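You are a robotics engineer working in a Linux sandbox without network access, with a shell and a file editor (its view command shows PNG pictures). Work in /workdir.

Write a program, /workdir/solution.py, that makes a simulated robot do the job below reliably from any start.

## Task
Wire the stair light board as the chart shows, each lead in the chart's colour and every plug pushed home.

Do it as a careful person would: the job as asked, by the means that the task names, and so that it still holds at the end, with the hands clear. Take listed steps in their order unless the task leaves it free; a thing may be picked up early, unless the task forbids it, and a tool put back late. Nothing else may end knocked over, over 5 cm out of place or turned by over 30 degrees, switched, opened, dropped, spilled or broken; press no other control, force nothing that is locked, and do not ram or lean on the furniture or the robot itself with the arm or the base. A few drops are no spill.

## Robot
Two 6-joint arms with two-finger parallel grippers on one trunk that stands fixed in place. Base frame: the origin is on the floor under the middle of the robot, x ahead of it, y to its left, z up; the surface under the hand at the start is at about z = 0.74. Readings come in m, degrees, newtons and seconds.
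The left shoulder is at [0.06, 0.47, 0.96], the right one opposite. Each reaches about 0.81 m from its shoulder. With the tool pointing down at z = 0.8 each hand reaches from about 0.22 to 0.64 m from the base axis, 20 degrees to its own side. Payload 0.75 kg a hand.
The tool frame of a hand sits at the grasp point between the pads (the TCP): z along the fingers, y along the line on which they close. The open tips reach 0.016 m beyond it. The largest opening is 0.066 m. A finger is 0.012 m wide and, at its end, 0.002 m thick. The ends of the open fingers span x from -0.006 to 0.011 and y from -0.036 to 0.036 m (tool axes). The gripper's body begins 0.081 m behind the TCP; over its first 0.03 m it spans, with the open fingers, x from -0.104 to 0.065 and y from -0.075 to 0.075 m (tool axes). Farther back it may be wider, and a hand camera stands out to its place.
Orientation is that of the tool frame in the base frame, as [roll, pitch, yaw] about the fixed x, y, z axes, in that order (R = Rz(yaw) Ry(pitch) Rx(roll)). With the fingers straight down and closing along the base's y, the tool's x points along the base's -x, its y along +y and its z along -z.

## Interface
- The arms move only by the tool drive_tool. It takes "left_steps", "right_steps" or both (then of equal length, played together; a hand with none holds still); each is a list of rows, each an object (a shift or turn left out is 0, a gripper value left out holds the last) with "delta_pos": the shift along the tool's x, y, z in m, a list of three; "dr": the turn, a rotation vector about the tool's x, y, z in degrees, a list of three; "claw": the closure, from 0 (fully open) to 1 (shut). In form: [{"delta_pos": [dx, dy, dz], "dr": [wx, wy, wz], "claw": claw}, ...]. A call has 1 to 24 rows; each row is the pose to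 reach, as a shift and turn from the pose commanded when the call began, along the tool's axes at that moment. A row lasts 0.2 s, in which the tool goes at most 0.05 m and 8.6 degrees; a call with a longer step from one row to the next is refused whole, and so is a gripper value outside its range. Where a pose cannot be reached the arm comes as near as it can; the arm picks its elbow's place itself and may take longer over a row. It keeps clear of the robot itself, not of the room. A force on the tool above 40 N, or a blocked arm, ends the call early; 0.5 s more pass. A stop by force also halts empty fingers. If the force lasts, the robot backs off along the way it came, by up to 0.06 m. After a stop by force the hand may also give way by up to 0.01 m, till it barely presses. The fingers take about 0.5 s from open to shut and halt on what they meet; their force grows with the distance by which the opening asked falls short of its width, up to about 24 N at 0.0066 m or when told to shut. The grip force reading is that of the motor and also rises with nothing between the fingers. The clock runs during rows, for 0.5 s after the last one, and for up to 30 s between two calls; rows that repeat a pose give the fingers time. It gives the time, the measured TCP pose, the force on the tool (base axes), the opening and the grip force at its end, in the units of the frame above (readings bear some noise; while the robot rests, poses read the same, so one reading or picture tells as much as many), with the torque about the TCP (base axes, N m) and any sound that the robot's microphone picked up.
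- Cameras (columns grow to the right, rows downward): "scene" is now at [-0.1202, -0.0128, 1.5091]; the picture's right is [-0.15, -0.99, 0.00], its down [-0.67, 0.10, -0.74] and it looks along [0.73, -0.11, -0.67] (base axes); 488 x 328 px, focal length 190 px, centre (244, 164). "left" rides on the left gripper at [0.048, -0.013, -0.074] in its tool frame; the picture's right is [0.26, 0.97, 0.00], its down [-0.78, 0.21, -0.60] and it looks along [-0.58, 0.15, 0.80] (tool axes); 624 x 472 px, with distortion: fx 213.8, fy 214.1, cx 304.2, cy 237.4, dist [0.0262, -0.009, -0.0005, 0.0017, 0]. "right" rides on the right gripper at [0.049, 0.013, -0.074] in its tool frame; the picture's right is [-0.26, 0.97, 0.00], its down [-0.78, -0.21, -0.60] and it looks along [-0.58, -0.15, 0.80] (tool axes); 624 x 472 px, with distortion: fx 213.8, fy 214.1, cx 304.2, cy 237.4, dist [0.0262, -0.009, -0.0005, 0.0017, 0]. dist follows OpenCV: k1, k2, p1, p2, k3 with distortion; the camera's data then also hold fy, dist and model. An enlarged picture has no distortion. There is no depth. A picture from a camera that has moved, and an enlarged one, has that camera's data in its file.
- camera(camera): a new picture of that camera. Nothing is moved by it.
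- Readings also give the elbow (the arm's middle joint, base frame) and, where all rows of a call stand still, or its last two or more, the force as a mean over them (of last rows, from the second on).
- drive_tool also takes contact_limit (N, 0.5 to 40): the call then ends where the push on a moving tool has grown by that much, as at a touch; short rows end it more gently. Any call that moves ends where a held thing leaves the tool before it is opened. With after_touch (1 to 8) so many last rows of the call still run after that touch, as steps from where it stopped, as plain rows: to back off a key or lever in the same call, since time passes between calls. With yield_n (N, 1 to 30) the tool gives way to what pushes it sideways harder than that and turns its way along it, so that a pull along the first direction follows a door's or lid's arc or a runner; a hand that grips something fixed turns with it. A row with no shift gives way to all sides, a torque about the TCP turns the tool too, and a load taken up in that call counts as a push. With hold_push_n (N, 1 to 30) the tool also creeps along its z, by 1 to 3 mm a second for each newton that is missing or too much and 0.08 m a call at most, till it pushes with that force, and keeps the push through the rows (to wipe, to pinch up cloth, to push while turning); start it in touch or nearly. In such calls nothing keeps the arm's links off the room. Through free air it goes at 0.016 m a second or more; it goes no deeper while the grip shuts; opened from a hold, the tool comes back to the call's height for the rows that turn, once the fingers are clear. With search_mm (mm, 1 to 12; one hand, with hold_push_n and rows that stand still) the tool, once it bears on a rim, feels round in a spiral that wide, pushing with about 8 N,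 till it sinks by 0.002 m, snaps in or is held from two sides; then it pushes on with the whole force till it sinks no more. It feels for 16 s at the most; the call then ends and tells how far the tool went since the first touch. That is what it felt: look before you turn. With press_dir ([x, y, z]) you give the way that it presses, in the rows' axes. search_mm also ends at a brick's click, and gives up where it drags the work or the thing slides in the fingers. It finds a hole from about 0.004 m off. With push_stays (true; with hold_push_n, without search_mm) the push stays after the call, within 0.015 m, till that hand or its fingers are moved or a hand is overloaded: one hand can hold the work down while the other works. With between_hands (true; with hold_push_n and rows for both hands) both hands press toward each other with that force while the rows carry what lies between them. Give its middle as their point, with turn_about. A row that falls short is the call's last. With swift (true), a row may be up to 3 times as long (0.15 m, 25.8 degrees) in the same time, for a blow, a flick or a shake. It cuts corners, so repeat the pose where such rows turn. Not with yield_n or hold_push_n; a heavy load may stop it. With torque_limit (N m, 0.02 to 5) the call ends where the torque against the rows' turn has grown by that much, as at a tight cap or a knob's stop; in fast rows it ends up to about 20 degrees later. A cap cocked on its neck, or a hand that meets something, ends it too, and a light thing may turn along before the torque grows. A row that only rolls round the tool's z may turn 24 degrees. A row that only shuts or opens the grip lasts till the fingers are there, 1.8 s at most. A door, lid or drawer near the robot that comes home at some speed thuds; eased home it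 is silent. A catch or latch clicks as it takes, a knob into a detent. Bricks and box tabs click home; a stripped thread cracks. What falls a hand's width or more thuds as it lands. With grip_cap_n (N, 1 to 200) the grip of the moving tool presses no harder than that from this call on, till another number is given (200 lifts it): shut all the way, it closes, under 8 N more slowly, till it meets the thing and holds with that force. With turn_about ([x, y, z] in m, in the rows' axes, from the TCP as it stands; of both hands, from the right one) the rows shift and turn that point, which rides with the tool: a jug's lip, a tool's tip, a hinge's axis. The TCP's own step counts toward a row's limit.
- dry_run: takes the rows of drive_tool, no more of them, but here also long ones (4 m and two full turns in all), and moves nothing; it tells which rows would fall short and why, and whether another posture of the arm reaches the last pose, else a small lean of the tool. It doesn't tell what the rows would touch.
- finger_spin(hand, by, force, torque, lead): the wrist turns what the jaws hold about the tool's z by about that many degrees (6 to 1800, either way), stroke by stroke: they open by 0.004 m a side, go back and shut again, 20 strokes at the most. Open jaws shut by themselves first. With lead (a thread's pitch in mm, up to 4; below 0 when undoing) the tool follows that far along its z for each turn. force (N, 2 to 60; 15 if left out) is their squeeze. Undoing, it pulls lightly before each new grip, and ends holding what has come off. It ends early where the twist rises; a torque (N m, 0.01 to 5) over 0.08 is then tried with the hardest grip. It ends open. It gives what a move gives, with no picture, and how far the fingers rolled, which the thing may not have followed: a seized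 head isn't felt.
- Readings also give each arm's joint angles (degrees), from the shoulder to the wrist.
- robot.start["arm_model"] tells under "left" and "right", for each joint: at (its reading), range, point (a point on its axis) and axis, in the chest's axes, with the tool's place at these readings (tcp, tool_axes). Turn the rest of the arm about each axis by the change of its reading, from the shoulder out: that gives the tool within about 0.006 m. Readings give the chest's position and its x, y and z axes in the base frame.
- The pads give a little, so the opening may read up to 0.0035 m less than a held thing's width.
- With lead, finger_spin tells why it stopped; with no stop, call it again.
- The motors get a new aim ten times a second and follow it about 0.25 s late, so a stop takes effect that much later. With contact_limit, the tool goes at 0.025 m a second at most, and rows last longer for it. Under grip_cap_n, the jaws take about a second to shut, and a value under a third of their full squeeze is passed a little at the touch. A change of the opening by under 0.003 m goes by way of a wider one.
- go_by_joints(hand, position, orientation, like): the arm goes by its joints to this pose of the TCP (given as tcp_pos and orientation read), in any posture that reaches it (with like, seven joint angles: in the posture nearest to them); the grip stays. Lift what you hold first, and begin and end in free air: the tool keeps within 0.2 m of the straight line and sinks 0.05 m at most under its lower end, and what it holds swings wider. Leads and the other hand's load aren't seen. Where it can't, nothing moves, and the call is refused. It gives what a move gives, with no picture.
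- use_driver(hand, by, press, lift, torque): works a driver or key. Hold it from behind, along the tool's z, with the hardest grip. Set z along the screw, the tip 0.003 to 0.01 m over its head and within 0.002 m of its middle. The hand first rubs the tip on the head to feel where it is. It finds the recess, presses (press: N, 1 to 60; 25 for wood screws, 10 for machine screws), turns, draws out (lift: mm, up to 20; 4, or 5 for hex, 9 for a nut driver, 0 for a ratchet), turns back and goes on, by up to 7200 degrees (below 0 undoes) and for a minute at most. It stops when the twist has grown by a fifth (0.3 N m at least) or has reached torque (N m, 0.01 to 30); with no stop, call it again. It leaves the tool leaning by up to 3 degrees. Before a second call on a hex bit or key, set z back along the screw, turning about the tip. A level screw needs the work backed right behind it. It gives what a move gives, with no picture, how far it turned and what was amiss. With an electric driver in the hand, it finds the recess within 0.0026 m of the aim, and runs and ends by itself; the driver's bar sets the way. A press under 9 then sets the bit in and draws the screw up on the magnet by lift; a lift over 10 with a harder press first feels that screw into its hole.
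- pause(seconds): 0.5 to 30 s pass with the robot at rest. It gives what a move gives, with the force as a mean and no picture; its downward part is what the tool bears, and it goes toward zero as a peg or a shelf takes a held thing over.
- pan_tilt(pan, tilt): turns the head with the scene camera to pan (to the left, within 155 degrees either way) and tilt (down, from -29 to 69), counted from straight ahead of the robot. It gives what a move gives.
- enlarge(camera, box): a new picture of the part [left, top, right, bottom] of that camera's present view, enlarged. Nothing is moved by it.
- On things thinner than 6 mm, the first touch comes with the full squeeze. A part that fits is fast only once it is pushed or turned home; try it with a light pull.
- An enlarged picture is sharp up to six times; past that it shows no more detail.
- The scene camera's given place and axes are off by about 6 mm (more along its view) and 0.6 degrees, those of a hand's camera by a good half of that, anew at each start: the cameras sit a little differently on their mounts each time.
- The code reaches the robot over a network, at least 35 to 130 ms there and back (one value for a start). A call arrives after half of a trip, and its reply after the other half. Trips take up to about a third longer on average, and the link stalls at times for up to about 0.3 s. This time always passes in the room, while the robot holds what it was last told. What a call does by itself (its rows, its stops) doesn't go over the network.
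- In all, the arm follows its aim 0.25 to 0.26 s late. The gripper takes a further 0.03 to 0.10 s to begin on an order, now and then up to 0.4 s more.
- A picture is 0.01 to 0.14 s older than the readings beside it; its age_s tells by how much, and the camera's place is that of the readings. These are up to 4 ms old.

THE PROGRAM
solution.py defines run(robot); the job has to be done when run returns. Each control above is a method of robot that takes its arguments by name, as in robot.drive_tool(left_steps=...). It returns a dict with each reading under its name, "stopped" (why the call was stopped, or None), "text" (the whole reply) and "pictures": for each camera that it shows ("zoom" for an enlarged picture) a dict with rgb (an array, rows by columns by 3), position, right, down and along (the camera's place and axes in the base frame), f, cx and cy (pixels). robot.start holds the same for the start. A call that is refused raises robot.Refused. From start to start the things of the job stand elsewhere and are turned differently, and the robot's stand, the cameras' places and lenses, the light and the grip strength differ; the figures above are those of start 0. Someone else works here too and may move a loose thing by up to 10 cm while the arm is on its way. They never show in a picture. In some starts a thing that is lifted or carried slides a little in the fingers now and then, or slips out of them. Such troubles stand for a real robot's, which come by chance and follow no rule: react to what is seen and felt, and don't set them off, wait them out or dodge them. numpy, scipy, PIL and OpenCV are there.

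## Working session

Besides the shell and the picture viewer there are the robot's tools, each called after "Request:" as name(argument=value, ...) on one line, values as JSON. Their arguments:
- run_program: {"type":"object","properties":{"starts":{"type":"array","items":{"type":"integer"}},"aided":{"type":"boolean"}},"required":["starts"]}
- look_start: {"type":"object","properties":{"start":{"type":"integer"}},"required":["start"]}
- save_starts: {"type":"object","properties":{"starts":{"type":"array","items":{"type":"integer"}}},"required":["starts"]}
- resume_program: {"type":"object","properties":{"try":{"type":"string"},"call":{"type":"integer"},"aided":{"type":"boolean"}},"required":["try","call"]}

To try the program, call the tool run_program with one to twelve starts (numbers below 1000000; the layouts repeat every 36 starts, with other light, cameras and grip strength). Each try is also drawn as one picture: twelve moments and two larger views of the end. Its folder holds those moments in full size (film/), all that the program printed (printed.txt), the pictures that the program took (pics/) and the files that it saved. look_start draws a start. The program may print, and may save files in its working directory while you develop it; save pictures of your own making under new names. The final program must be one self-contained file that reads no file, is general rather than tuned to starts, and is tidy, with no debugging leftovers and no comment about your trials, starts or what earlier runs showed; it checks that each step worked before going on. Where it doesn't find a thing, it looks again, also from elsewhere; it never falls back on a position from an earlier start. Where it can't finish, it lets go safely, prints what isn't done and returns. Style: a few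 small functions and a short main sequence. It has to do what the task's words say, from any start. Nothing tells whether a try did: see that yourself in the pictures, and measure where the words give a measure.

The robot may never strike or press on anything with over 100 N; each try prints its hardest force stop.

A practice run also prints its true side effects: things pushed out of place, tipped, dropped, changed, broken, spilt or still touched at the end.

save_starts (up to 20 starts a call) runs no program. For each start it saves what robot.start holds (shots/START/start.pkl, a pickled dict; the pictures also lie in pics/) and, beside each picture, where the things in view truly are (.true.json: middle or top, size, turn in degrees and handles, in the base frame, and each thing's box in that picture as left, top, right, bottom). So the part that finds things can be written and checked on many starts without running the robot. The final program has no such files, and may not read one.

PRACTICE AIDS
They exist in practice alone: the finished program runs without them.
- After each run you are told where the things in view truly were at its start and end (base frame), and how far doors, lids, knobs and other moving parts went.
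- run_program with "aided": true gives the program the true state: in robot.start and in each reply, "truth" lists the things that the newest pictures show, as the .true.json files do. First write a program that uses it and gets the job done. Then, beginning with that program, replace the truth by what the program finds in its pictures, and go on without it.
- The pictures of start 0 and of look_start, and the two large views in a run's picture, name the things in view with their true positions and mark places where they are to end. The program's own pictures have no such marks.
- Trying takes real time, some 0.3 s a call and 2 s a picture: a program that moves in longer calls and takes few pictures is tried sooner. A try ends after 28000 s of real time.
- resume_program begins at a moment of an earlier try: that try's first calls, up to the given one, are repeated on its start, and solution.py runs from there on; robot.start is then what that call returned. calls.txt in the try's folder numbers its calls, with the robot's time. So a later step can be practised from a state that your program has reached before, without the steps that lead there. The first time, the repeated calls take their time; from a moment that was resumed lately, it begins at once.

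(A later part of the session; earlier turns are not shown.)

Request:
run_program(starts=[0,7,8,6,16,22], aided=true)

```text
start 0: the program ran to its end; ended at 873 s after 613 calls; force stops 6, the hardest at 40 N; side effects: none; picture: runs/021_start0/film.png
truly, at the start (base frame, m): red lead middle [0.623, 0.182, 0.743]; red plug middle [0.541, 0.198, 0.746], turned -87.0 degrees; red plug middle [0.543, 0.156, 0.746], turned -87.0 degrees; red lead middle [0.519, -0.346, 0.743]; red plug middle [0.435, -0.339, 0.746], turned -80.0 degrees; red plug middle [0.442, -0.381, 0.746], turned -80.0 degrees; yellow lead middle [0.695, 0.272, 0.743]; yellow plug middle [0.612, 0.268, 0.746], turned -72.0 degrees; yellow plug middle [0.624, 0.228, 0.746], turned -72.0 degrees; yellow lead middle [0.651, -0.272, 0.743]; yellow plug middle [0.574, -0.303, 0.746], turned -53.0 degrees; yellow plug middle [0.599, -0.337, 0.746], turned -53.0 degrees; red lead middle [0.604, 0.344, 0.743]; blue plug middle [0.431, -0.414, 0.746], turned -93.0 degrees; blue plug middle [0.429, -0.456, 0.746], turned -93.0 degrees; wiring board middle [0.501, -0.07, 0.767], turned -86.0 degrees
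truly, at the end (base frame, m): red lead middle [0.435, -0.02, 0.859]; red plug middle [0.406, 0.018, 0.789], turned -151.0 degrees; red plug middle [0.412, -0.055, 0.789], turned 4.0 degrees; red lead middle [0.511, -0.179, 0.811]; red plug middle [0.468, -0.223, 0.789], turned -50.0 degrees; red plug middle [0.533, -0.198, 0.789], turned -50.0 degrees; yellow lead middle [0.579, -0.063, 0.842]; yellow plug middle [0.541, -0.009, 0.788], turned -143.0 degrees; yellow plug middle [0.55, -0.125, 0.789], turned -28.0 degrees; yellow lead middle [0.596, -0.059, 0.861]; yellow plug middle [0.598, -0.121, 0.789], turned -31.0 degrees; red lead middle [0.446, 0.02, 0.813]; blue lead middle [0.501, -0.114, 0.788]
red lead: the plug does not come out
red lead: the fingers did not get round the plug
red lead: the fingers did not get round the plug
red lead: the plug does not come out
red lead: the plug does not come out
red lead: the fingers did not get round the plug
blue lead: the blue plug was not made out between the fingers
~~~~~~~~^^^^^^^^^^^^^^^^^^
  File "solution.py", line 1474, in lay_wire
    snap(rig, scene)
    ~~~~^^^^^^^^^^^^
  File "solution.py", line 1558, in snap
    if sum('TROUBLE' in n for n in NOTES) >= MAXTROUBLE or len(LOG) > MAXCALLS: raise SystemError('dev limit')
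                                                                                ^^^^^^^^^^^^^^^^^^^^^^^^^^^^^^
SystemError: dev limit

8 troubles 613 calls 2150 s

start 7: the program ran to its end; ended at 759 s after 532 calls; force stops 0; side effects: none; picture: runs/021_start7/film.png
truly, at the start (base frame, m): red lead middle [0.609, 0.285, 0.743]; red plug middle [0.526, 0.295, 0.746], turned -82.0 degrees; red plug middle [0.531, 0.253, 0.746], turned -82.0 degrees; red lead middle [0.463, -0.357, 0.743]; red plug middle [0.392, -0.311, 0.746], turned -108.0 degrees; red plug middle [0.379, -0.351, 0.746], turned -108.0 degrees; yellow lead middle [0.657, 0.348, 0.743]; yellow plug middle [0.582, 0.376, 0.746], turned -102.0 degrees; yellow plug middle [0.573, 0.335, 0.746], turned -102.0 degrees; yellow lead middle [0.554, -0.224, 0.743]; yellow plug middle [0.471, -0.215, 0.746], turned -81.0 degrees; yellow plug middle [0.478, -0.257, 0.746], turned -81.0 degrees; red lead middle [0.442, 0.524, 0.743]; red plug middle [0.365, 0.49, 0.746], turned -52.0 degrees; red plug middle [0.391, 0.457, 0.746], turned -52.0 degrees; blue lead middle [0.638, -0.429, 0.743]
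truly, at the end (base frame, m): red lead middle [0.422, 0.098, 0.829]; red plug middle [0.385, 0.137, 0.789], turned -144.0 degrees; red plug middle [0.38, 0.064, 0.789], turned -2.0 degrees; red lead middle [0.462, -0.07, 0.826]; red plug middle [0.411, -0.11, 0.789], turned -139.0 degrees; red plug middle [0.479, -0.095, 0.789], turned -37.0 degrees; yellow lead middle [0.544, 0.034, 0.841]; yellow plug middle [0.514, 0.091, 0.788], turned -121.0 degrees; yellow plug middle [0.506, -0.025, 0.789], turned -19.0 degrees; yellow lead middle [0.586, 0.03, 0.851]; yellow plug middle [0.562, 0.087, 0.789], turned -153.0 degrees; yellow plug middle [0.554, -0.029, 0.789], turned -40.0 degrees; red lead middle [0.48, 0.142, 0.824]; red plug middle [0.497, 0.164, 0.789], turned -119.0 degrees; red plug middle [0.432, 0.189, 0.789], turned -83.0 degrees; blue lead middle [0.358, -0.017, 0.841]
yellow lead: the yellow plug looks different from each side
yellow lead: the yellow plug looks different from each side
All the leads are plugged home.
2 troubles 532 calls 1995 s

start 8: the program ran to its end; ended at 699 s after 489 calls; force stops 0; side effects: none; picture: runs/021_start8/film.png
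truly, at the start (base frame, m): red lead middle [0.673, 0.317, 0.743]; red plug middle [0.59, 0.328, 0.746], turned -83.0 degrees; red plug middle [0.595, 0.287, 0.746], turned -83.0 degrees; red lead middle [0.485, -0.229, 0.743]; red plug middle [0.402, -0.236, 0.746], turned -71.0 degrees; red plug middle [0.415, -0.275, 0.746], turned -71.0 degrees; yellow lead middle [0.543, 0.452, 0.743]; yellow plug middle [0.465, 0.423, 0.746], turned -55.0 degrees; yellow plug middle [0.489, 0.389, 0.746], turned -55.0 degrees; yellow lead middle [0.607, -0.215, 0.743]; yellow plug middle [0.548, -0.156, 0.746], turned -121.0 degrees; yellow plug middle [0.527, -0.192, 0.746], turned -121.0 degrees; red lead middle [0.678, 0.491, 0.743]; red plug middle [0.604, 0.53, 0.746], turned -103.0 degrees; red plug middle [0.595, 0.489, 0.746], turned -103.0 degrees; wiring board middle [0.522, 0.079, 0.767], turned -92.0 degrees
truly, at the end (base frame, m): red lead middle [0.504, 0.097, 0.789]; red plug middle [0.523, 0.176, 0.782], turned 120.0 degrees; red plug middle [0.415, 0.074, 0.782], turned -102.0 degrees; red lead middle [0.527, -0.039, 0.849]; red plug middle [0.474, -0.073, 0.789], turned -133.0 degrees; yellow lead middle [0.649, 0.073, 0.84]; yellow plug middle [0.617, 0.13, 0.789], turned -128.0 degrees; yellow plug middle [0.614, 0.015, 0.789], turned -71.0 degrees; yellow lead middle [0.602, 0.073, 0.84]; red lead middle [0.512, 0.186, 0.827]; red plug middle [0.483, 0.226, 0.79], turned 92.0 degrees; red plug middle [0.549, 0.205, 0.789], turned -143.0 degrees; blue lead middle [0.579, -0.416, 0.743]; blue plug middle [0.52, -0.357, 0.746], turned -120.0 degrees; blue plug middle [0.499, -0.394, 0.746], turned -120.0 degrees
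red lead: the fingers did not get round the plug
red lead: stopped in row 22 (left hand): the arm was blocked; the commanded pose is now the measured one
red lead: the fingers did not get round the plug
red lead: the fingers did not get round the plug
red lead: the left hand does not hold the plug
red lead: the left hand fell short of its aim
red lead: the fingers did not get round the plug
~~~~~~~~^^^^^^^^^^^^^^^^^^
  File "solution.py", line 1474, in lay_wire
    snap(rig, scene)
    ~~~~^^^^^^^^^^^^
  File "solution.py", line 1558, in snap
    if sum('TROUBLE' in n for n in NOTES) >= MAXTROUBLE or len(LOG) > MAXCALLS: raise SystemError('dev limit')
                                                                                ^^^^^^^^^^^^^^^^^^^^^^^^^^^^^^
SystemError: dev limit

8 troubles 489 calls 1572 s

start 6: the program ran to its end; ended at 694 s after 438 calls; force stops 0; side effects: none; picture: runs/021_start6/film.png
truly, at the start (base frame, m): red lead middle [0.453, 0.177, 0.743]; red plug middle [0.387, 0.224, 0.746], turned -118.0 degrees; red plug middle [0.368, 0.187, 0.746], turned -118.0 degrees; red lead middle [0.461, -0.352, 0.743]; red plug middle [0.385, -0.316, 0.746], turned -101.0 degrees; red plug middle [0.377, -0.357, 0.746], turned -101.0 degrees; yellow lead middle [0.531, 0.29, 0.743]; yellow plug middle [0.457, 0.328, 0.746], turned -102.0 degrees; yellow plug middle [0.448, 0.287, 0.746], turned -102.0 degrees; yellow lead middle [0.381, -0.285, 0.743]; yellow plug middle [0.302, -0.261, 0.746], turned -95.0 degrees; yellow plug middle [0.298, -0.303, 0.746], turned -95.0 degrees; red lead middle [0.558, 0.443, 0.743]; blue lead middle [0.554, -0.483, 0.743]; blue plug middle [0.477, -0.449, 0.746], turned -128.0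 degrees; wiring board middle [0.378, -0.033, 0.767], turned -89.0 degrees
truly, at the end (base frame, m): red lead middle [0.32, 0.053, 0.798]; red plug middle [0.286, 0.124, 0.789], turned -153.0 degrees; red plug middle [0.287, -0.066, 0.782], turned -24.0 degrees; red lead middle [0.312, -0.072, 0.827]; red plug middle [0.295, -0.124, 0.79], turned -34.0 degrees; yellow lead middle [0.481, 0.002, 0.848]; yellow plug middle [0.459, 0.063, 0.789], turned -136.0 degrees; yellow plug middle [0.443, -0.052, 0.789], turned -15.0 degrees; yellow lead middle [0.437, 0.008, 0.842]; yellow plug middle [0.411, 0.07, 0.789], turned -177.0 degrees; yellow plug middle [0.395, -0.045, 0.789], turned -60.0 degrees; red lead middle [0.371, 0.118, 0.828]; blue lead middle [0.554, -0.483, 0.743]; blue plug middle [0.503, -0.416, 0.746], turned -128.0 degrees; blue plug middle [0.477, -0.449, 0.746], turned -128.0 degrees
red lead: stopped in row 5 (right hand): the arm was blocked; the commanded pose is now the measured one
red lead: stopped in row 9 (left hand): the held thing left the tool; the commanded pose is now the measured one
red lead: the red plug is not where it was seen
red lead: the red plug is not where it was seen
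red lead: the red plug is not where it was seen
red lead: the red plug is not where it was seen
red lead: the red plug is not where it was seen
~~~~~~~~^^^^^^^^^^^^^^^^^^
  File "solution.py", line 1474, in lay_wire
    snap(rig, scene)
    ~~~~^^^^^^^^^^^^
  File "solution.py", line 1558, in snap
    if sum('TROUBLE' in n for n in NOTES) >= MAXTROUBLE or len(LOG) > MAXCALLS: raise SystemError('dev limit')
                                                                                ^^^^^^^^^^^^^^^^^^^^^^^^^^^^^^
SystemError: dev limit

8 troubles 438 calls 1749 s

start 16: the program ran to its end; ended at 799 s after 499 calls; force stops 6, the hardest at 842 N; side effects: yellow lead a is still touched; yellow lead is still touched; picture: runs/021_start16/film.png
truly, at the start (base frame, m): red lead middle [0.416, 0.196, 0.743]; red plug middle [0.332, 0.198, 0.746], turned -78.0 degrees; red plug middle [0.341, 0.158, 0.746], turned -77.0 degrees; red lead middle [0.336, -0.34, 0.743]; red plug middle [0.253, -0.354, 0.746], turned -66.0 degrees; red plug middle [0.271, -0.393, 0.746], turned -66.0 degrees; yellow lead middle [0.486, 0.242, 0.743]; yellow plug middle [0.407, 0.271, 0.746], turned -96.0 degrees; yellow plug middle [0.403, 0.23, 0.746], turned -94.0 degrees; yellow lead middle [0.408, -0.327, 0.743]; yellow plug middle [0.33, -0.295, 0.746], turned -98.0 degrees; yellow plug middle [0.326, -0.338, 0.746], turned -97.0 degrees; red lead middle [0.455, 0.343, 0.743]; red plug middle [0.374, 0.365, 0.746], turned -91.0 degrees; red plug middle [0.374, 0.323, 0.746], turned -91.0 degrees; blue lead middle [0.401, -0.497, 0.743]
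truly, at the end (base frame, m): red lead middle [0.296, -0.025, 0.789]; red plug middle [0.258, 0.002, 0.782], turned -18.0 degrees; red plug middle [0.326, -0.028, 0.782], turned 58.0 degrees; red lead middle [0.347, -0.133, 0.835]; red plug middle [0.307, -0.184, 0.789], turned -38.0 degrees; red plug middle [0.371, -0.157, 0.789], turned -48.0 degrees; yellow lead middle [0.451, -0.011, 0.834]; yellow plug middle [0.418, 0.039, 0.789], turned -129.0 degrees; yellow plug middle [0.432, -0.076, 0.789], turned -2.0 degrees; yellow lead middle [0.268, -0.628, 1.039]; yellow plug middle [0.254, -0.603, 1.049], turned -156.0 degrees; yellow plug middle [0.267, -0.634, 0.928], turned -69.0 degrees; red lead middle [0.339, 0.048, 0.797]; red plug middle [0.339, 0.102, 0.789], turned -131.0 degrees; red plug middle [0.233, 0.032, 0.782], turned -96.0 degrees; blue lead middle [0.401, -0.497, 0.743]
red lead: the fingers did not get round the plug
red lead: stopped in row 4 (right hand): the force on the tool passed its limit at 842 N (the readings are from after the stop); the commanded pose is now the measured one
red lead: the red plug was not made out between the fingers
red lead: the fingers did not get round the plug
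red lead: the red plug is not where it was seen
red lead: the red plug is not where it was seen
red lead: the fingers did not get round the plug
~~~~~~~~^^^^^^^^^^^^^^^^^^
  File "solution.py", line 1474, in lay_wire
    snap(rig, scene)
    ~~~~^^^^^^^^^^^^
  File "solution.py", line 1558, in snap
    if sum('TROUBLE' in n for n in NOTES) >= MAXTROUBLE or len(LOG) > MAXCALLS: raise SystemError('dev limit')
                                                                                ^^^^^^^^^^^^^^^^^^^^^^^^^^^^^^
SystemError: dev limit

8 troubles 499 calls 2281 s

start 22: the program ran to its end; ended at 786 s after 540 calls; force stops 0; side effects: none; picture: runs/021_start22/film.png
truly, at the start (base frame, m): red lead middle [0.478, 0.184, 0.743]; red plug middle [0.393, 0.194, 0.746], turned -77.0 degrees; red plug middle [0.403, 0.153, 0.746], turned -77.0 degrees; red lead middle [0.378, -0.349, 0.746]; red plug middle [0.292, -0.344, 0.746], turned -66.0 degrees; red plug middle [0.308, -0.383, 0.746], turned -66.0 degrees; yellow lead middle [0.577, 0.24, 0.743]; yellow plug middle [0.495, 0.256, 0.746], turned -86.0 degrees; yellow plug middle [0.497, 0.214, 0.746], turned -86.0 degrees; yellow lead middle [0.494, -0.372, 0.743]; yellow plug middle [0.41, -0.369, 0.746], turned -107.0 degrees; red lead middle [0.429, 0.287, 0.743]; red plug middle [0.345, 0.282, 0.746], turned -73.0 degrees; red plug middle [0.357, 0.242, 0.746], turned -73.0 degrees; blue lead middle [0.583, -0.445, 0.743]; wiring board middle [0.385, -0.061, 0.767], turned -93.0 degrees
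truly, at the end (base frame, m): red lead middle [0.338, -0.004, 0.832]; red plug middle [0.301, 0.038, 0.789], turned -156.0 degrees; red plug middle [0.298, -0.035, 0.789], turned 20.0 degrees; red lead middle [0.344, -0.161, 0.821]; red plug middle [0.401, -0.192, 0.79], turned -31.0 degrees; red plug middle [0.333, -0.209, 0.789], turned 55.0 degrees; yellow lead middle [0.511, -0.065, 0.843]; yellow plug middle [0.48, -0.007, 0.789], turned -131.0 degrees; yellow plug middle [0.475, -0.123, 0.789], turned -7.0 degrees; yellow lead middle [0.465, -0.064, 0.839]; red lead middle [0.385, 0.04, 0.835]; red plug middle [0.413, 0.068, 0.789], turned -151.0 degrees; red plug middle [0.347, 0.09, 0.789], turned -136.0 degrees; blue lead middle [0.31, 0.019, 0.837]; blue plug middle [0.296, -0.06, 0.782], turned -159.0 degrees
yellow lead: the fingers did not get round the plug
yellow lead: the fingers did not get round the plug
red lead: stopped in row 2 (right hand): the arm was blocked (hand on something outside); the commanded pose is now the measured one
blue lead: the fingers cannot get at the blue plug
blue lead: the fingers did not get round the plug
blue lead: the fingers did not get round the plug
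blue lead: the right hand fell short of its aim
~~~~~~~~^^^^^^^^^^^^^^^^^^
  File "solution.py", line 1474, in lay_wire
    snap(rig, scene)
    ~~~~^^^^^^^^^^^^
  File "solution.py", line 1558, in snap
    if sum('TROUBLE' in n for n in NOTES) >= MAXTROUBLE or len(LOG) > MAXCALLS: raise SystemError('dev limit')
                                                                                ^^^^^^^^^^^^^^^^^^^^^^^^^^^^^^
SystemError: dev limit

8 troubles 540 calls 1868 s
```

```bash
cd /workdir; cat > brief.sh <<'E'
grep -E "PLAN|LANDED|TROUBLE|STOPPED|FETCH|LAY AGAIN|PRESS|PUT DOWN|pushed|MOVED|calibrated|HEARD (thud|pop)" runs/$1/notes.txt | sed 's/array(//g; s/np.float64//g; s/; the commanded.*//' | cut -c1-150
E
sh brief.sh 021_start16
```

```text
[40] calibrated 17 0.24730742495515837 [ 0.3204 -0.057   0.7764] -86.53561322473391 {'left': ([ 0.96,  0.2 , -0.41, -3.26,  1.15,  1.65]), [ 3.9, -1.1
[44] PLAN 1.9 left [0.408 0.274 0.746] th70 g0 (0.4) -> downstairs 1 b50 sw0 (1.0) L[38. 29.]
[71] pushed True 15.2
[78] LANDED ([32.1, 15.9,  6. ]), (118.1), (-87.0))
[78] PLAN 1.3 right [ 0.338 -0.088  0.782] th70 g0 (0.6) -> upstairs 1 b50 sw0 (0.2)
[104] pushed True 15.3
[111] PLAN 2.9 right [ 0.329 -0.336  0.746] th60 g0 (0.6) -> upstairs 2 b50 sw0 (2.2) L[-45.  -7.]
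[139] pushed True 15.3
[146] LANDED ([-25.5, -42.2,   6. ]), (120.2), (-90.0))
[146] PLAN 2.0 left [ 0.277 -0.034  0.782] th90 g0 (0.2) -> downstairs 2 b55 sw0 (0.4)
[171] pushed True 14.8
[178] PLAN 3.7 right [ 0.274 -0.388  0.746] th60 g0 (0.5) -> upstairs COM b45 sw0 (2.9) L[ 27. -29.]
[205] pushed True 15.4
[212] LANDED ([ 33.8, -39.2,   6. ]), (114.2), (-117.0))
[212] PLAN 3.4 right [ 0.283 -0.093  0.782] th80 g8 (0.7) -> lamp L b40 sw15 (0.9)
[238] pushed True 15.7
[246] PLAN 5.1 left [0.377 0.368 0.746] th60 g0 (0.6) -> fuse OUT b40 sw-15 (4.0) L[-47.   6.]
[254] TROUBLE the fingers did not get round the plug
[258] PLAN 5.1 left [0.343 0.162 0.746] th60 g0 (0.6) -> fuse OUT b40 sw-15 (4.0) L[-47.   6.]
[286] pushed True 14.8
[300] LANDED ([-44.8,  92.6,   6. ]), (173.3), (85.0))
[300] LAY AGAIN 4.2 left [0.266 0.09  0.791] th35 g90 (0.3) -> fuse OUT b35 sw-15 (3.9) L[-47.   6.]
[311] HEARD pop
[327] pushed True 15.4
[335] LANDED ([-37.1,  62. ,   6. ]), (155.7), (79.0))
[335] PLAN 16.3 right [ 0.38  -0.016  0.782] th100 g0 (12.2) -> downstairs COM b55 sw-15 (1.0)
[346] STOPPED stopped in row 4 (right hand): the force on the tool passed its limit at 842 N (the readings are from after the stop)
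[346] TROUBLE stopped in row 4 (right hand): the force on the tool passed its limit at 842 N (the readings are from after the stop)
[353] STOPPED stopped in row 3 (right hand): the force on the tool passed its limit at 40 N (the readings are from after the stop)
[354] STOPPED stopped in row 4 (right hand): the force on the tool passed its limit at 40 N (the readings are from after the stop)
[354] HEARD pop
[355] STOPPED stopped in row 6 (right hand): the force on the tool passed its limit at 40 N (the readings are from after the stop)
[358] BOARD MOVED [ 0.3281 -0.0295  0.7764]
[358] LANDED ([-113.4,   39.8,    6. ]), (92.6), (-29.0))
[358] LAY AGAIN 2.0 left [0.267 0.115 0.791] th35 g90 (0.4) -> fuse OUT b35 sw-15 (1.7) L[-45.   2.]
[367] HEARD pop
[372] TROUBLE the red plug was not made out between the fingers
[374] PUT DOWN 4.9 left [0.287 0.002 0.782] th60 g0 (0.5)
[379] STOPPED stopped in row 3 (right hand): the force on the tool passed its limit at 40 N (the readings are from after the stop)
[381] STOPPED stopped in row 6 (right hand): the force on the tool passed its limit at 40 N (the readings are from after the stop)
[381] HEARD pop
[386] BOARD MOVED [ 0.331  -0.0273  0.7764]
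[386] PLAN 2.5 left [0.376 0.368 0.746] th60 g0 (0.6) -> downstairs COM b50 sw0 (1.8) L[-20. -12.]
[418] pushed False 9.1
[426] PRESS 0.0 left [0.337 0.104 0.791] th40 g90 (0.0)
[436] TROUBLE the fingers did not get round the plug
[440] PRESS 0.1 right [0.337 0.104 0.791] th40 g90 (0.1)
[460] pushed True 14.5
[468] LANDED ([-21.9, -38.2,   6. ]), (123.9), (146.0))
[468] PLAN 3.2 right [ 0.29  -0.01   0.782] th70 g8 (1.6) -> fuse OUT b45 sw15 (0.6)
[472] TROUBLE the red plug is not where it was seen
[477] LANDED ([-0. , -3.3,  6. ]), (132.6), (-131.0))
[477] PLAN 3.0 right [ 0.328 -0.028  0.782] th80 g0 (0.7) -> fuse OUT b45 sw15 (0.6)
[480] TROUBLE the red plug is not where it was seen
[484] PLAN 5.2 left [0.234 0.035 0.782] th70 g0 (0.5) -> fuse IN b40 sw-30 (3.7) L[-11. -10.]
[495] TROUBLE the fingers did not get round the plug
    if sum('TROUBLE' in n for n in NOTES) >= MAXTROUBLE or len(LOG) > MAXCALLS: raise SystemError('dev limit')
```

View /workdir/runs/021_start16/film.png

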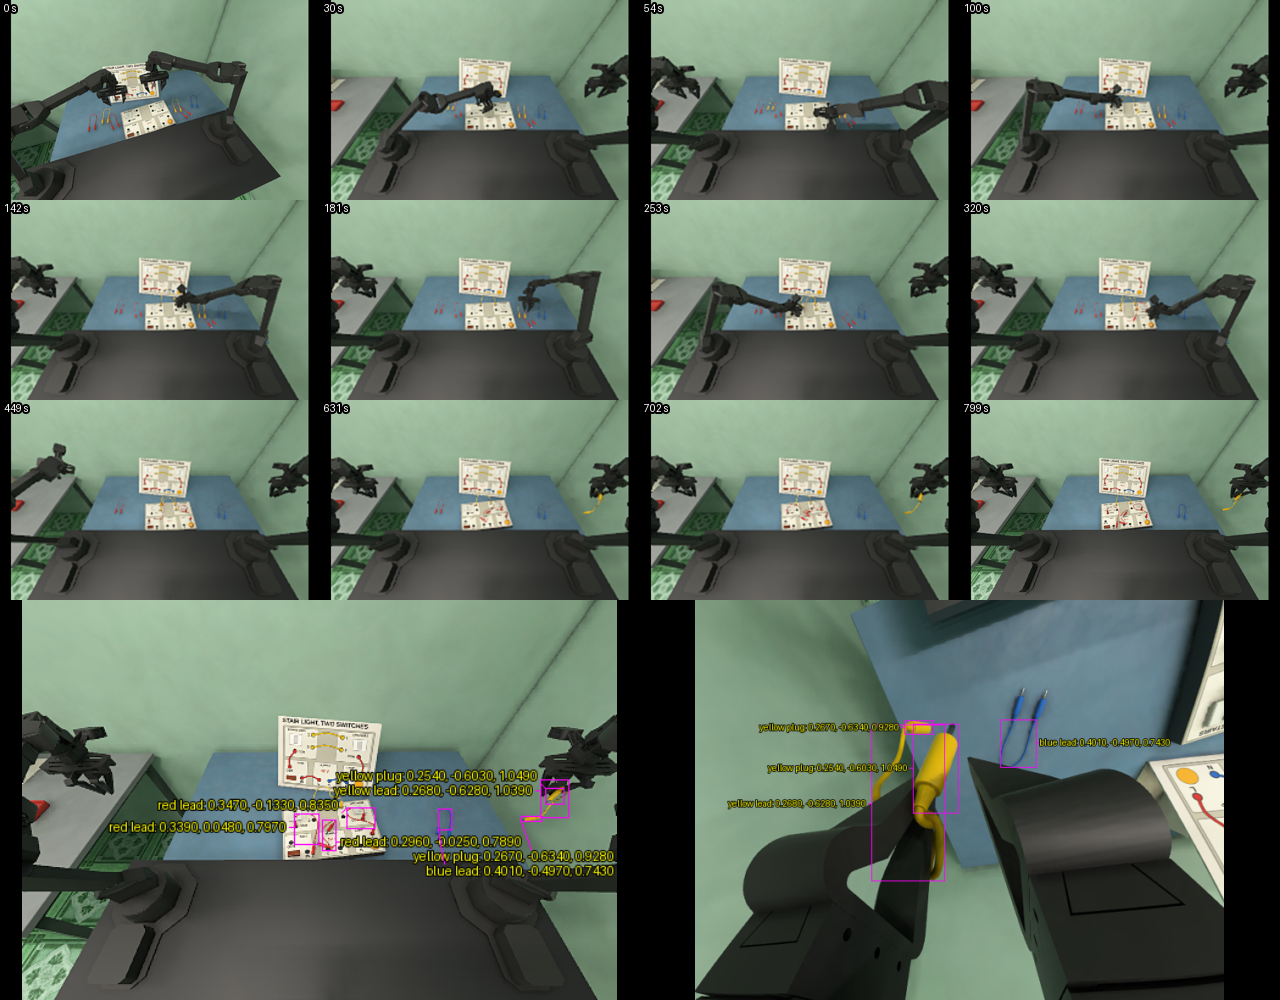

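```bash
cd /workdir; for s in 0 8 6; do echo == $s; sh brief.sh 021_start$s | grep -v calibrated | grep -v "pushed True"; done
```

```text
== 0
[44] PLAN 5.1 right [ 0.573 -0.303  0.746] th90 g0 (0.3) -> upstairs 1 b55 sw15 (3.4) L[ 11. -13.]
[82] LANDED ([24.1, 40.4,  6. ]), (62.0), (-102.0))
[82] PLAN 6.0 right [ 0.541 -0.094  0.781] th100 g8 (2.1) -> downstairs 1 b55 sw-15 (1.0)
[118] PLAN 5.0 left [0.616 0.266 0.746] th100 g0 (0.9) -> downstairs 2 b55 sw0 (1.8) L[ 37. -21.]
[155] LANDED ([ 74.8, -35.7,   6. ]), (155.0), (-66.0))
[155] PLAN 2.0 right [ 0.469 -0.15   0.781] th90 g0 (0.1) -> upstairs 2 b55 sw0 (0.4)
[191] PLAN 3.0 left [0.523 0.347 0.746] th80 g0 (0.3) -> downstairs COM b55 sw0 (2.1) L[-35. -43.]
[230] LANDED ([ -13.9, -130.7,  -29. ]), (194.0), (-86.0))
[230] LAY AGAIN 1.8 left [0.512 0.058 0.79 ] th40 g90 (0.1) -> downstairs COM b40 sw0 (1.7) L[-35. -43.]
[241] TROUBLE the plug does not come out
[242] STOPPED stopped in row 1 (left hand): the arm was blocked
[252] PRESS 0.3 left [0.512 0.058 0.79 ] th40 g90 (0.3)
[261] TROUBLE the fingers did not get round the plug
[265] PRESS 0.3 left [0.512 0.058 0.79 ] th40 g90 (0.3)
[275] TROUBLE the fingers did not get round the plug
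[276] STOPPED stopped in row 5 (left hand): the force on the tool passed its limit at 40 N (the readings are from after the stop)
[280] PRESS 0.3 left [0.512 0.058 0.79 ] th45 g90 (0.3)
[301] pushed False 14.6
[308] LANDED ([ -26.7, -128. ,  -29. ]), (184.5), (-68.0))
[308] LAY AGAIN 1.8 left [0.512 0.058 0.79 ] th40 g90 (0.1) -> downstairs COM b40 sw0 (1.7) L[-35. -43.]
[319] STOPPED stopped in row 1 (left hand): the force on the tool passed its limit at 40 N (the readings are from after the stop)
[320] STOPPED stopped in row 4 (left hand): the force on the tool passed its limit at 40 N (the readings are from after the stop)
[320] TROUBLE the plug does not come out
[331] PRESS 0.3 left [0.512 0.058 0.79 ] th40 g90 (0.3)
[348] pushed False 14.5
[355] LANDED ([ -26.7, -127.7,  -29. ]), (184.1), (-68.0))
[355] LAY AGAIN 1.8 left [0.512 0.058 0.79 ] th40 g90 (0.1) -> downstairs COM b40 sw0 (1.7) L[-35. -43.]
[365] STOPPED stopped in row 2 (left hand): the force on the tool passed its limit at 40 N (the readings are from after the stop)
[366] STOPPED stopped in row 4 (left hand): the force on the tool passed its limit at 40 N (the readings are from after the stop)
[367] STOPPED stopped in row 5 (left hand): the force on the tool passed its limit at 40 N (the readings are from after the stop)
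[367] TROUBLE the plug does not come out
[378] PRESS 0.3 left [0.512 0.058 0.79 ] th40 g90 (0.3)
[387] TROUBLE the fingers did not get round the plug
[391] PRESS 0.3 left [0.512 0.058 0.79 ] th40 g90 (0.3)
[407] pushed False 14.7
[414] PLAN 2.6 right [ 0.443 -0.382  0.746] th60 g0 (0.7) -> upstairs COM b45 sw0 (1.7) L[ 26. -28.]
[449] LANDED ([  1.5, -36.3,   6. ]), (141.2), (-109.0))
[449] PLAN 2.5 right [ 0.463 -0.077  0.781] th90 g0 (0.5) -> lamp L b55 sw0 (0.7)
[481] PLAN 3.5 left [0.545 0.195 0.746] th90 g0 (0.6) -> fuse IN b55 sw0 (1.6) L[  9. -38.]
[514] pushed False 2.1
[529] pushed False -0.5
[556] LANDED ([ 75.7, -98.4,   6. ]), (171.1), (-31.0))
[556] PLAN 1.3 right [ 0.407 -0.156  0.781] th80 g0 (0.2) -> supply L b55 sw0 (0.4)
[588] PLAN 3.7 right [ 0.429 -0.457  0.746] th60 g0 (0.6) -> lamp N b45 sw0 (2.8) L[ -0. -23.]
[601] TROUBLE the blue plug was not made out between the fingers
[603] PUT DOWN 3.9 right [ 0.44  -0.092  0.781] th60 g0 (0.6)
    if sum('TROUBLE' in n for n in NOTES) >= MAXTROUBLE or len(LOG) > MAXCALLS: raise SystemError('dev limit')
== 8
[42] PLAN 4.4 left [0.471 0.425 0.746] th60 g0 (0.7) -> downstairs 1 b50 sw-15 (3.6) L[-15. -15.]
[70] LANDED ([ 7. , 13.8,  6. ]), (101.9), (-99.0))
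[70] PLAN 5.8 left [0.536 0.07  0.782] th100 g8 (1.6) -> upstairs 1 b55 sw15 (1.3)
[105] PLAN 3.6 right [ 0.529 -0.196  0.746] th80 g0 (0.8) -> upstairs 2 b55 sw0 (2.1) L[-40. -17.]
[144] LANDED ([-39.8, -33.2,   6. ]), (124.8), (-94.0))
[144] PLAN 2.2 left [0.49  0.118 0.782] th90 g0 (0.3) -> downstairs 2 b55 sw0 (0.4)
[181] PLAN 3.7 left [0.601 0.487 0.746] th90 g0 (0.3) -> downstairs COM b55 sw-15 (2.0) L[-28. -32.]
[221] LANDED ([ -5.5, -18. ,   6. ]), (130.9), (-67.0))
[221] PLAN 2.5 left [0.504 0.083 0.782] th90 g8 (0.7) -> fuse OUT b55 sw0 (0.4)
[253] PLAN 3.3 right [ 0.417 -0.274  0.746] th60 g0 (0.7) -> upstairs COM b45 sw0 (2.3) L[ 32. -39.]
[293] LANDED ([  5.9, -35.6,   6. ]), (136.9), (-103.0))
[293] PLAN 3.4 left [0.486 0.073 0.782] th90 g8 (1.0) -> lamp L b55 sw0 (1.0)
[303] TROUBLE the fingers did not get round the plug
[307] LANDED ([  5.9, -35.6,   6. ]), (136.9), (-103.0))
[307] PLAN 4.2 left [0.486 0.073 0.782] th90 g8 (1.7) -> lamp L b55 sw0 (1.0)
[343] PLAN 3.9 left [0.596 0.327 0.746] th90 g0 (0.6) -> fuse IN b55 sw0 (1.9) L[ 18. -64.]
[382] LANDED ([ 70.3, -52.8,   6. ]), (169.1), (-19.0))
[382] PLAN 3.1 left [0.467 0.009 0.782] th70 g8 (1.5) -> supply L b50 sw15 (0.4)
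[384] STOPPED stopped in row 22 (left hand): the arm was blocked
[384] TROUBLE stopped in row 22 (left hand): the arm was blocked
[388] LANDED ([ 71.4, -52.9,   6. ]), (170.2), (-21.0))
[388] PLAN 3.8 left [0.467 0.008 0.782] th80 g8 (1.8) -> supply L b55 sw15 (0.6)
[397] TROUBLE the fingers did not get round the plug
[401] LANDED ([ 71.7, -54.6,   6. ]), (170.1), (-25.0))
[401] PLAN 5.1 left [0.465 0.008 0.782] th90 g16 (2.4) -> supply L b55 sw15 (0.6)
[412] TROUBLE the fingers did not get round the plug
[416] LANDED ([ 71.9, -54.3,   6. ]), (170.4), (-24.0))
[416] PLAN 5.3 left [0.466 0.007 0.782] th60 g8 (4.0) -> supply L b50 sw15 (0.4)
[436] STOPPED stopped in row 1 (left hand): the held thing left the tool
[439] TROUBLE the left hand does not hold the plug
[447] LANDED ([  6. , -80.2,   6. ]), (101.5), (-71.0))
[447] LAY AGAIN 3.8 left [0.438 0.175 0.791] th40 g90 (0.2) -> fuse IN b40 sw0 (3.6) L[  3. -27.]
[461] HEARD pop
[462] TROUBLE the left hand fell short of its aim
[463] PUT DOWN 4.1 left [0.522 0.172 0.782] th50 g0 (0.8)
[474] PLAN 3.9 left [0.419 0.073 0.782] th90 g0 (0.2) -> fuse IN b55 sw-15 (2.3) L[ 18. -64.]
[485] TROUBLE the fingers did not get round the plug
    if sum('TROUBLE' in n for n in NOTES) >= MAXTROUBLE or len(LOG) > MAXCALLS: raise SystemError('dev limit')
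== 6
[44] PLAN 2.2 left [0.465 0.326 0.746] th70 g0 (0.4) -> downstairs 1 b50 sw0 (1.3) L[41. 33.]
[77] LANDED ([89.2, 52.7,  6. ]), (152.5), (-53.0))
[77] PLAN 1.9 right [ 0.436 -0.123  0.782] th80 g0 (0.8) -> upstairs 1 b55 sw0 (0.4)
[110] PLAN 2.1 right [ 0.308 -0.305  0.746] th60 g0 (0.5) -> upstairs 2 b50 sw0 (1.4) L[-42. -12.]
[146] LANDED ([-14.3, -21.5,   6. ]), (97.8), (-89.0))
[146] PLAN 2.4 left [ 0.361 -0.02   0.782] th90 g8 (0.6) -> downstairs 2 b55 sw0 (0.4)
[179] PLAN 2.2 left [0.482 0.439 0.746] th70 g0 (0.4) -> downstairs COM b50 sw0 (1.3) L[-31. -37.]
[218] LANDED ([-33.4, -75.8,   6. ]), (137.6), (-70.0))
[218] PLAN 1.8 left [ 0.306 -0.002  0.782] th80 g0 (0.6) -> fuse OUT b50 sw0 (0.2)
[256] PLAN 2.3 right [ 0.386 -0.359  0.746] th60 g0 (0.6) -> upstairs COM b45 sw0 (1.4) L[ 30. -34.]
[289] LANDED ([  7.8, -55. ,   6. ]), (144.6), (-107.0))
[289] PLAN 2.3 right [ 0.328 -0.043  0.782] th80 g0 (0.7) -> lamp L b50 sw0 (0.6)
[306] pushed False 2.6
[327] PLAN 3.2 left [0.395 0.221 0.746] th70 g0 (0.6) -> fuse IN b40 sw0 (1.6) L[  5. -32.]
[366] LANDED ([80.3, 14. ,  6. ]), (202.9), (4.0))
[366] PLAN 6.2 right [ 0.398 -0.114  0.782] th80 g16 (4.4) -> supply L b45 sw0 (0.4)
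[375] STOPPED stopped in row 5 (right hand): the arm was blocked
[375] TROUBLE stopped in row 5 (right hand): the arm was blocked
[377] PUT DOWN 3.4 right [ 0.319 -0.088  0.782] th90 g0 (0.1)
[386] PLAN 2.6 left [ 0.313 -0.078  0.782] th60 g0 (0.7) -> supply L b40 sw0 (1.4) L[-60.  21.]
[396] STOPPED stopped in row 9 (left hand): the held thing left the tool
[396] HEARD thud
[396] TROUBLE stopped in row 9 (left hand): the held thing left the tool
[403] PLAN 2.4 left [0.316 0.179 0.746] th60 g0 (0.5) -> fuse IN b40 sw-15 (1.5) L[-20.  -1.]
[406] TROUBLE the red plug is not where it was seen
[410] PLAN 2.5 left [0.369 0.183 0.746] th60 g0 (0.6) -> fuse IN b40 sw-15 (1.5) L[-20.  -1.]
[413] TROUBLE the red plug is not where it was seen
[417] PLAN 2.7 left [0.316 0.179 0.746] th70 g0 (0.3) -> fuse IN b45 sw-15 (1.7) L[-20.  -1.]
[420] TROUBLE the red plug is not where it was seen
[424] PLAN 3.2 left [0.316 0.179 0.746] th80 g0 (0.1) -> fuse IN b55 sw-30 (2.4) L[-20.  -1.]
[427] TROUBLE the red plug is not where it was seen
[431] PLAN 3.3 left [0.369 0.182 0.746] th80 g0 (0.3) -> fuse IN b55 sw-30 (2.4) L[-20.  -1.]
[434] TROUBLE the red plug is not where it was seen
    if sum('TROUBLE' in n for n in NOTES) >= MAXTROUBLE or len(LOG) > MAXCALLS: raise SystemError('dev limit')
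```

```bash
cd /workdir; for s in 22 7; do echo == $s; sh brief.sh 021_start$s | grep -v calibrated | grep -v "pushed True"; done
```

```text
== 22
[44] PLAN 2.4 left [0.494 0.257 0.746] th80 g0 (0.3) -> downstairs 1 b55 sw0 (1.4) L[43. 38.]
[83] LANDED ([60.7, 36.1,  6. ]), (131.3), (-66.0))
[83] PLAN 1.4 right [ 0.418 -0.124  0.782] th80 g0 (0.3) -> upstairs 1 b55 sw0 (0.4)
[116] PLAN 2.4 right [ 0.409 -0.368  0.746] th70 g0 (0.3) -> upstairs 2 b50 sw0 (1.7) L[-40. -17.]
[154] LANDED ([-96.9,  41.9,   6. ]), (155.0), (-139.0))
[154] PLAN 3.4 left [0.428 0.033 0.782] th90 g8 (1.6) -> downstairs 2 b55 sw0 (0.4)
[162] TROUBLE the fingers did not get round the plug
[166] LANDED ([-96.8,  41.9,   6. ]), (155.0), (-140.0))
[166] PLAN 4.0 left [0.429 0.033 0.782] th100 g8 (1.3) -> downstairs 2 b55 sw0 (0.4)
[174] TROUBLE the fingers did not get round the plug
[179] LANDED ([-96.7,  41.9,   6. ]), (154.8), (-140.0))
[179] PLAN 5.3 right [0.429 0.033 0.782] th90 g16 (2.0) -> downstairs 2 b55 sw-30 (1.2)
[221] PLAN 2.1 left [0.344 0.283 0.746] th60 g0 (0.6) -> downstairs COM b50 sw0 (1.4) L[-29. -32.]
[255] LANDED ([-47.8, -48.8,   6. ]), (108.6), (-98.0))
[255] PLAN 2.1 left [ 0.336 -0.013  0.782] th90 g0 (0.3) -> fuse OUT b55 sw0 (0.4)
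[290] PLAN 2.2 right [ 0.297 -0.344  0.746] th60 g0 (0.5) -> upstairs COM b45 sw0 (1.4) L[ 32. -39.]
[323] LANDED ([77.3,  0.3,  6. ]), (57.3), (-109.0))
[323] PLAN 5.6 right [ 0.381 -0.139  0.782] th100 g0 (2.2) -> lamp L b55 sw15 (1.1)
[361] PLAN 2.5 left [0.392 0.194 0.746] th60 g0 (0.7) -> fuse IN b40 sw0 (1.4) L[ 18. -64.]
[387] pushed False 0.1
[408] LANDED ([ 83.4, -87.5,   6. ]), (178.5), (-22.0))
[408] PLAN 1.1 right [ 0.293 -0.143  0.782] th60 g0 (0.6) -> supply L b40 sw0 (0.1)
[417] STOPPED stopped in row 2 (right hand): the arm was blocked (hand on something outside)
[417] TROUBLE stopped in row 2 (right hand): the arm was blocked (hand on something outside)
[421] LANDED ([ 86.1, -88.6,   6. ]), (181.2), (-23.0))
[421] PLAN 2.0 right [ 0.292 -0.145  0.782] th80 g0 (0.2) -> supply L b45 sw15 (0.4)
[445] pushed False -5.9
[477] PLAN 5.7 right [ 0.516 -0.479  0.746] th80 g0 (0.2) -> supply N b40 sw0 (3.7) L[-55.  -2.]
[480] TROUBLE the fingers cannot get at the blue plug
[484] PLAN 6.2 right [ 0.516 -0.479  0.746] th70 g8 (1.5) -> supply N b40 sw0 (3.7) L[-55.  -2.]
[495] TROUBLE the fingers did not get round the plug
[499] PLAN 7.0 right [ 0.507 -0.439  0.746] th90 g0 (0.5) -> supply N b40 sw0 (3.7) L[-55.  -2.]
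[510] TROUBLE the fingers did not get round the plug
[514] PLAN 7.9 right [ 0.516 -0.472  0.746] th60 g8 (3.7) -> supply N b40 sw0 (3.7) L[-55.  -2.]
[530] TROUBLE the right hand fell short of its aim
[532] PUT DOWN 5.1 right [ 0.351 -0.114  0.782] th80 g0 (0.3)
    if sum('TROUBLE' in n for n in NOTES) >= MAXTROUBLE or len(LOG) > MAXCALLS: raise SystemError('dev limit')
== 7
[44] PLAN 3.3 right [ 0.481 -0.254  0.746] th70 g0 (0.7) -> upstairs 1 b50 sw0 (2.2) L[-37.  28.]
[76] LANDED ([-60.7,  34.3,   6. ]), (132.1), (-109.0))
[76] PLAN 3.0 left [0.503 0.096 0.782] th90 g8 (1.1) -> downstairs 1 b55 sw0 (0.5)
[109] PLAN 6.5 left [0.583 0.376 0.746] th100 g16 (2.0) -> downstairs 2 b55 sw0 (2.2) L[45. -7.]
[116] TROUBLE the yellow plug looks different from each side
[120] PLAN 8.4 left [0.583 0.377 0.746] th100 g16 (4.0) -> downstairs 2 b55 sw0 (2.2) L[45. -7.]
[127] TROUBLE the yellow plug looks different from each side
[131] PLAN 10.4 left [0.583 0.376 0.746] th100 g16 (5.9) -> downstairs 2 b55 sw0 (2.2) L[45. -7.]
[167] LANDED ([35.7,  6.1,  6. ]), (101.2), (-83.0))
[167] PLAN 4.3 right [0.468 0.001 0.782] th100 g8 (1.6) -> upstairs 2 b55 sw0 (0.5)
[203] PLAN 2.2 left [0.366 0.495 0.746] th60 g0 (0.6) -> downstairs COM b50 sw0 (1.6) L[-27. -29.]
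[240] LANDED ([-44.9, -40.6,   6. ]), (105.8), (-74.0))
[240] PLAN 1.9 left [0.427 0.085 0.782] th90 g0 (0.2) -> fuse OUT b55 sw0 (0.4)
[272] PLAN 2.3 right [ 0.384 -0.351  0.746] th60 g0 (0.6) -> upstairs COM b50 sw0 (1.6) L[ 35. -42.]
[305] LANDED ([  1.7, -59.4,   6. ]), (152.1), (-103.0))
[305] PLAN 2.7 left [0.405 0.04  0.782] th90 g0 (0.3) -> lamp L b55 sw0 (0.9)
[336] PLAN 3.4 left [0.528 0.297 0.746] th90 g0 (0.1) -> fuse IN b55 sw0 (1.9) L[ 17. -60.]
[362] pushed False 2.2
[374] pushed False 2.7
[399] LANDED ([  32.3, -129.1,  -30. ]), (137.1), (-71.0))
[399] LAY AGAIN 1.6 left [0.383 0.138 0.791] th40 g90 (0.1) -> fuse IN b40 sw0 (1.5) L[ 17. -60.]
[411] HEARD pop
[431] LANDED ([ 63.9, -70.5,   6. ]), (160.0), (-34.0))
[431] PLAN 2.2 right [ 0.39  -0.022  0.782] th90 g0 (0.4) -> supply L b55 sw0 (0.5)
[465] PLAN 5.2 right [ 0.561 -0.413  0.746] th80 g0 (0.4) -> lamp N b55 sw0 (4.2) L[15. -5.]
[499] LANDED ([47.3, 10.7,  6. ]), (109.8), (82.0))
[499] PLAN 3.6 left [ 0.472 -0.011  0.782] th70 g0 (1.0) -> supply N b50 sw45 (1.9)
```

```bash
cd /workdir; ls; wc -l src/*.py; cat build.py; cat brief.sh
```

```text
brief.sh
build.py
cal_res.pkl
dev.py
e1.py
e2.py
heldset.py
mont.py
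old
pics
runs
shots
show.py
solution.py
src
start0
sub.py
t1.py
t10.py
t11.py
t12.py
t13.py
t14.py
t15.py
t16.py
t17.py
t18.py
t19.py
t2.py
t20.py
t21.py
t22.py
t3.py
t4.py
t5.py
t6.py
t7.py
t8.py
t9.py
tools_sheet.py
v
wall.py
  162 src/a_head.py
  245 src/b_vision.py
  243 src/c_arm.py
  187 src/d_scene.py
  202 src/e_plan.py
  314 src/f_work.py
  147 src/g_main.py
    1 src/x_lim.py
   73 src/z_dev.py
 1574 total
import sys,glob,base64,zlib,re
parts=[open(f).read() for f in sorted(glob.glob('src/[a-h]_*.py'))]
args=sys.argv[1:]
if args and args[0]=='final':
    src='\n'.join(parts); src=re.sub(r'(?m)^ *(note|snap)\(.*\n','',src); src=re.sub(r'\n{4,}','\n\n\n',src)
else:
    src='\n'.join(parts)+open('src/z_dev.py').read()
    for a in args:
        if a.endswith('.pkl'): src+='\nSNAP=%r\n'%base64.b64encode(zlib.compress(open(a,'rb').read())).decode()
        else: src+=open(a).read()
compile(src,'solution.py','exec'); open('solution.py','w').write(src)
grep -E "PLAN|LANDED|TROUBLE|STOPPED|FETCH|LAY AGAIN|PRESS|PUT DOWN|pushed|MOVED|calibrated|HEARD (thud|pop)" runs/$1/notes.txt | sed 's/array(//g; s/np.float64//g; s/; the commanded.*//' | cut -c1-150
```

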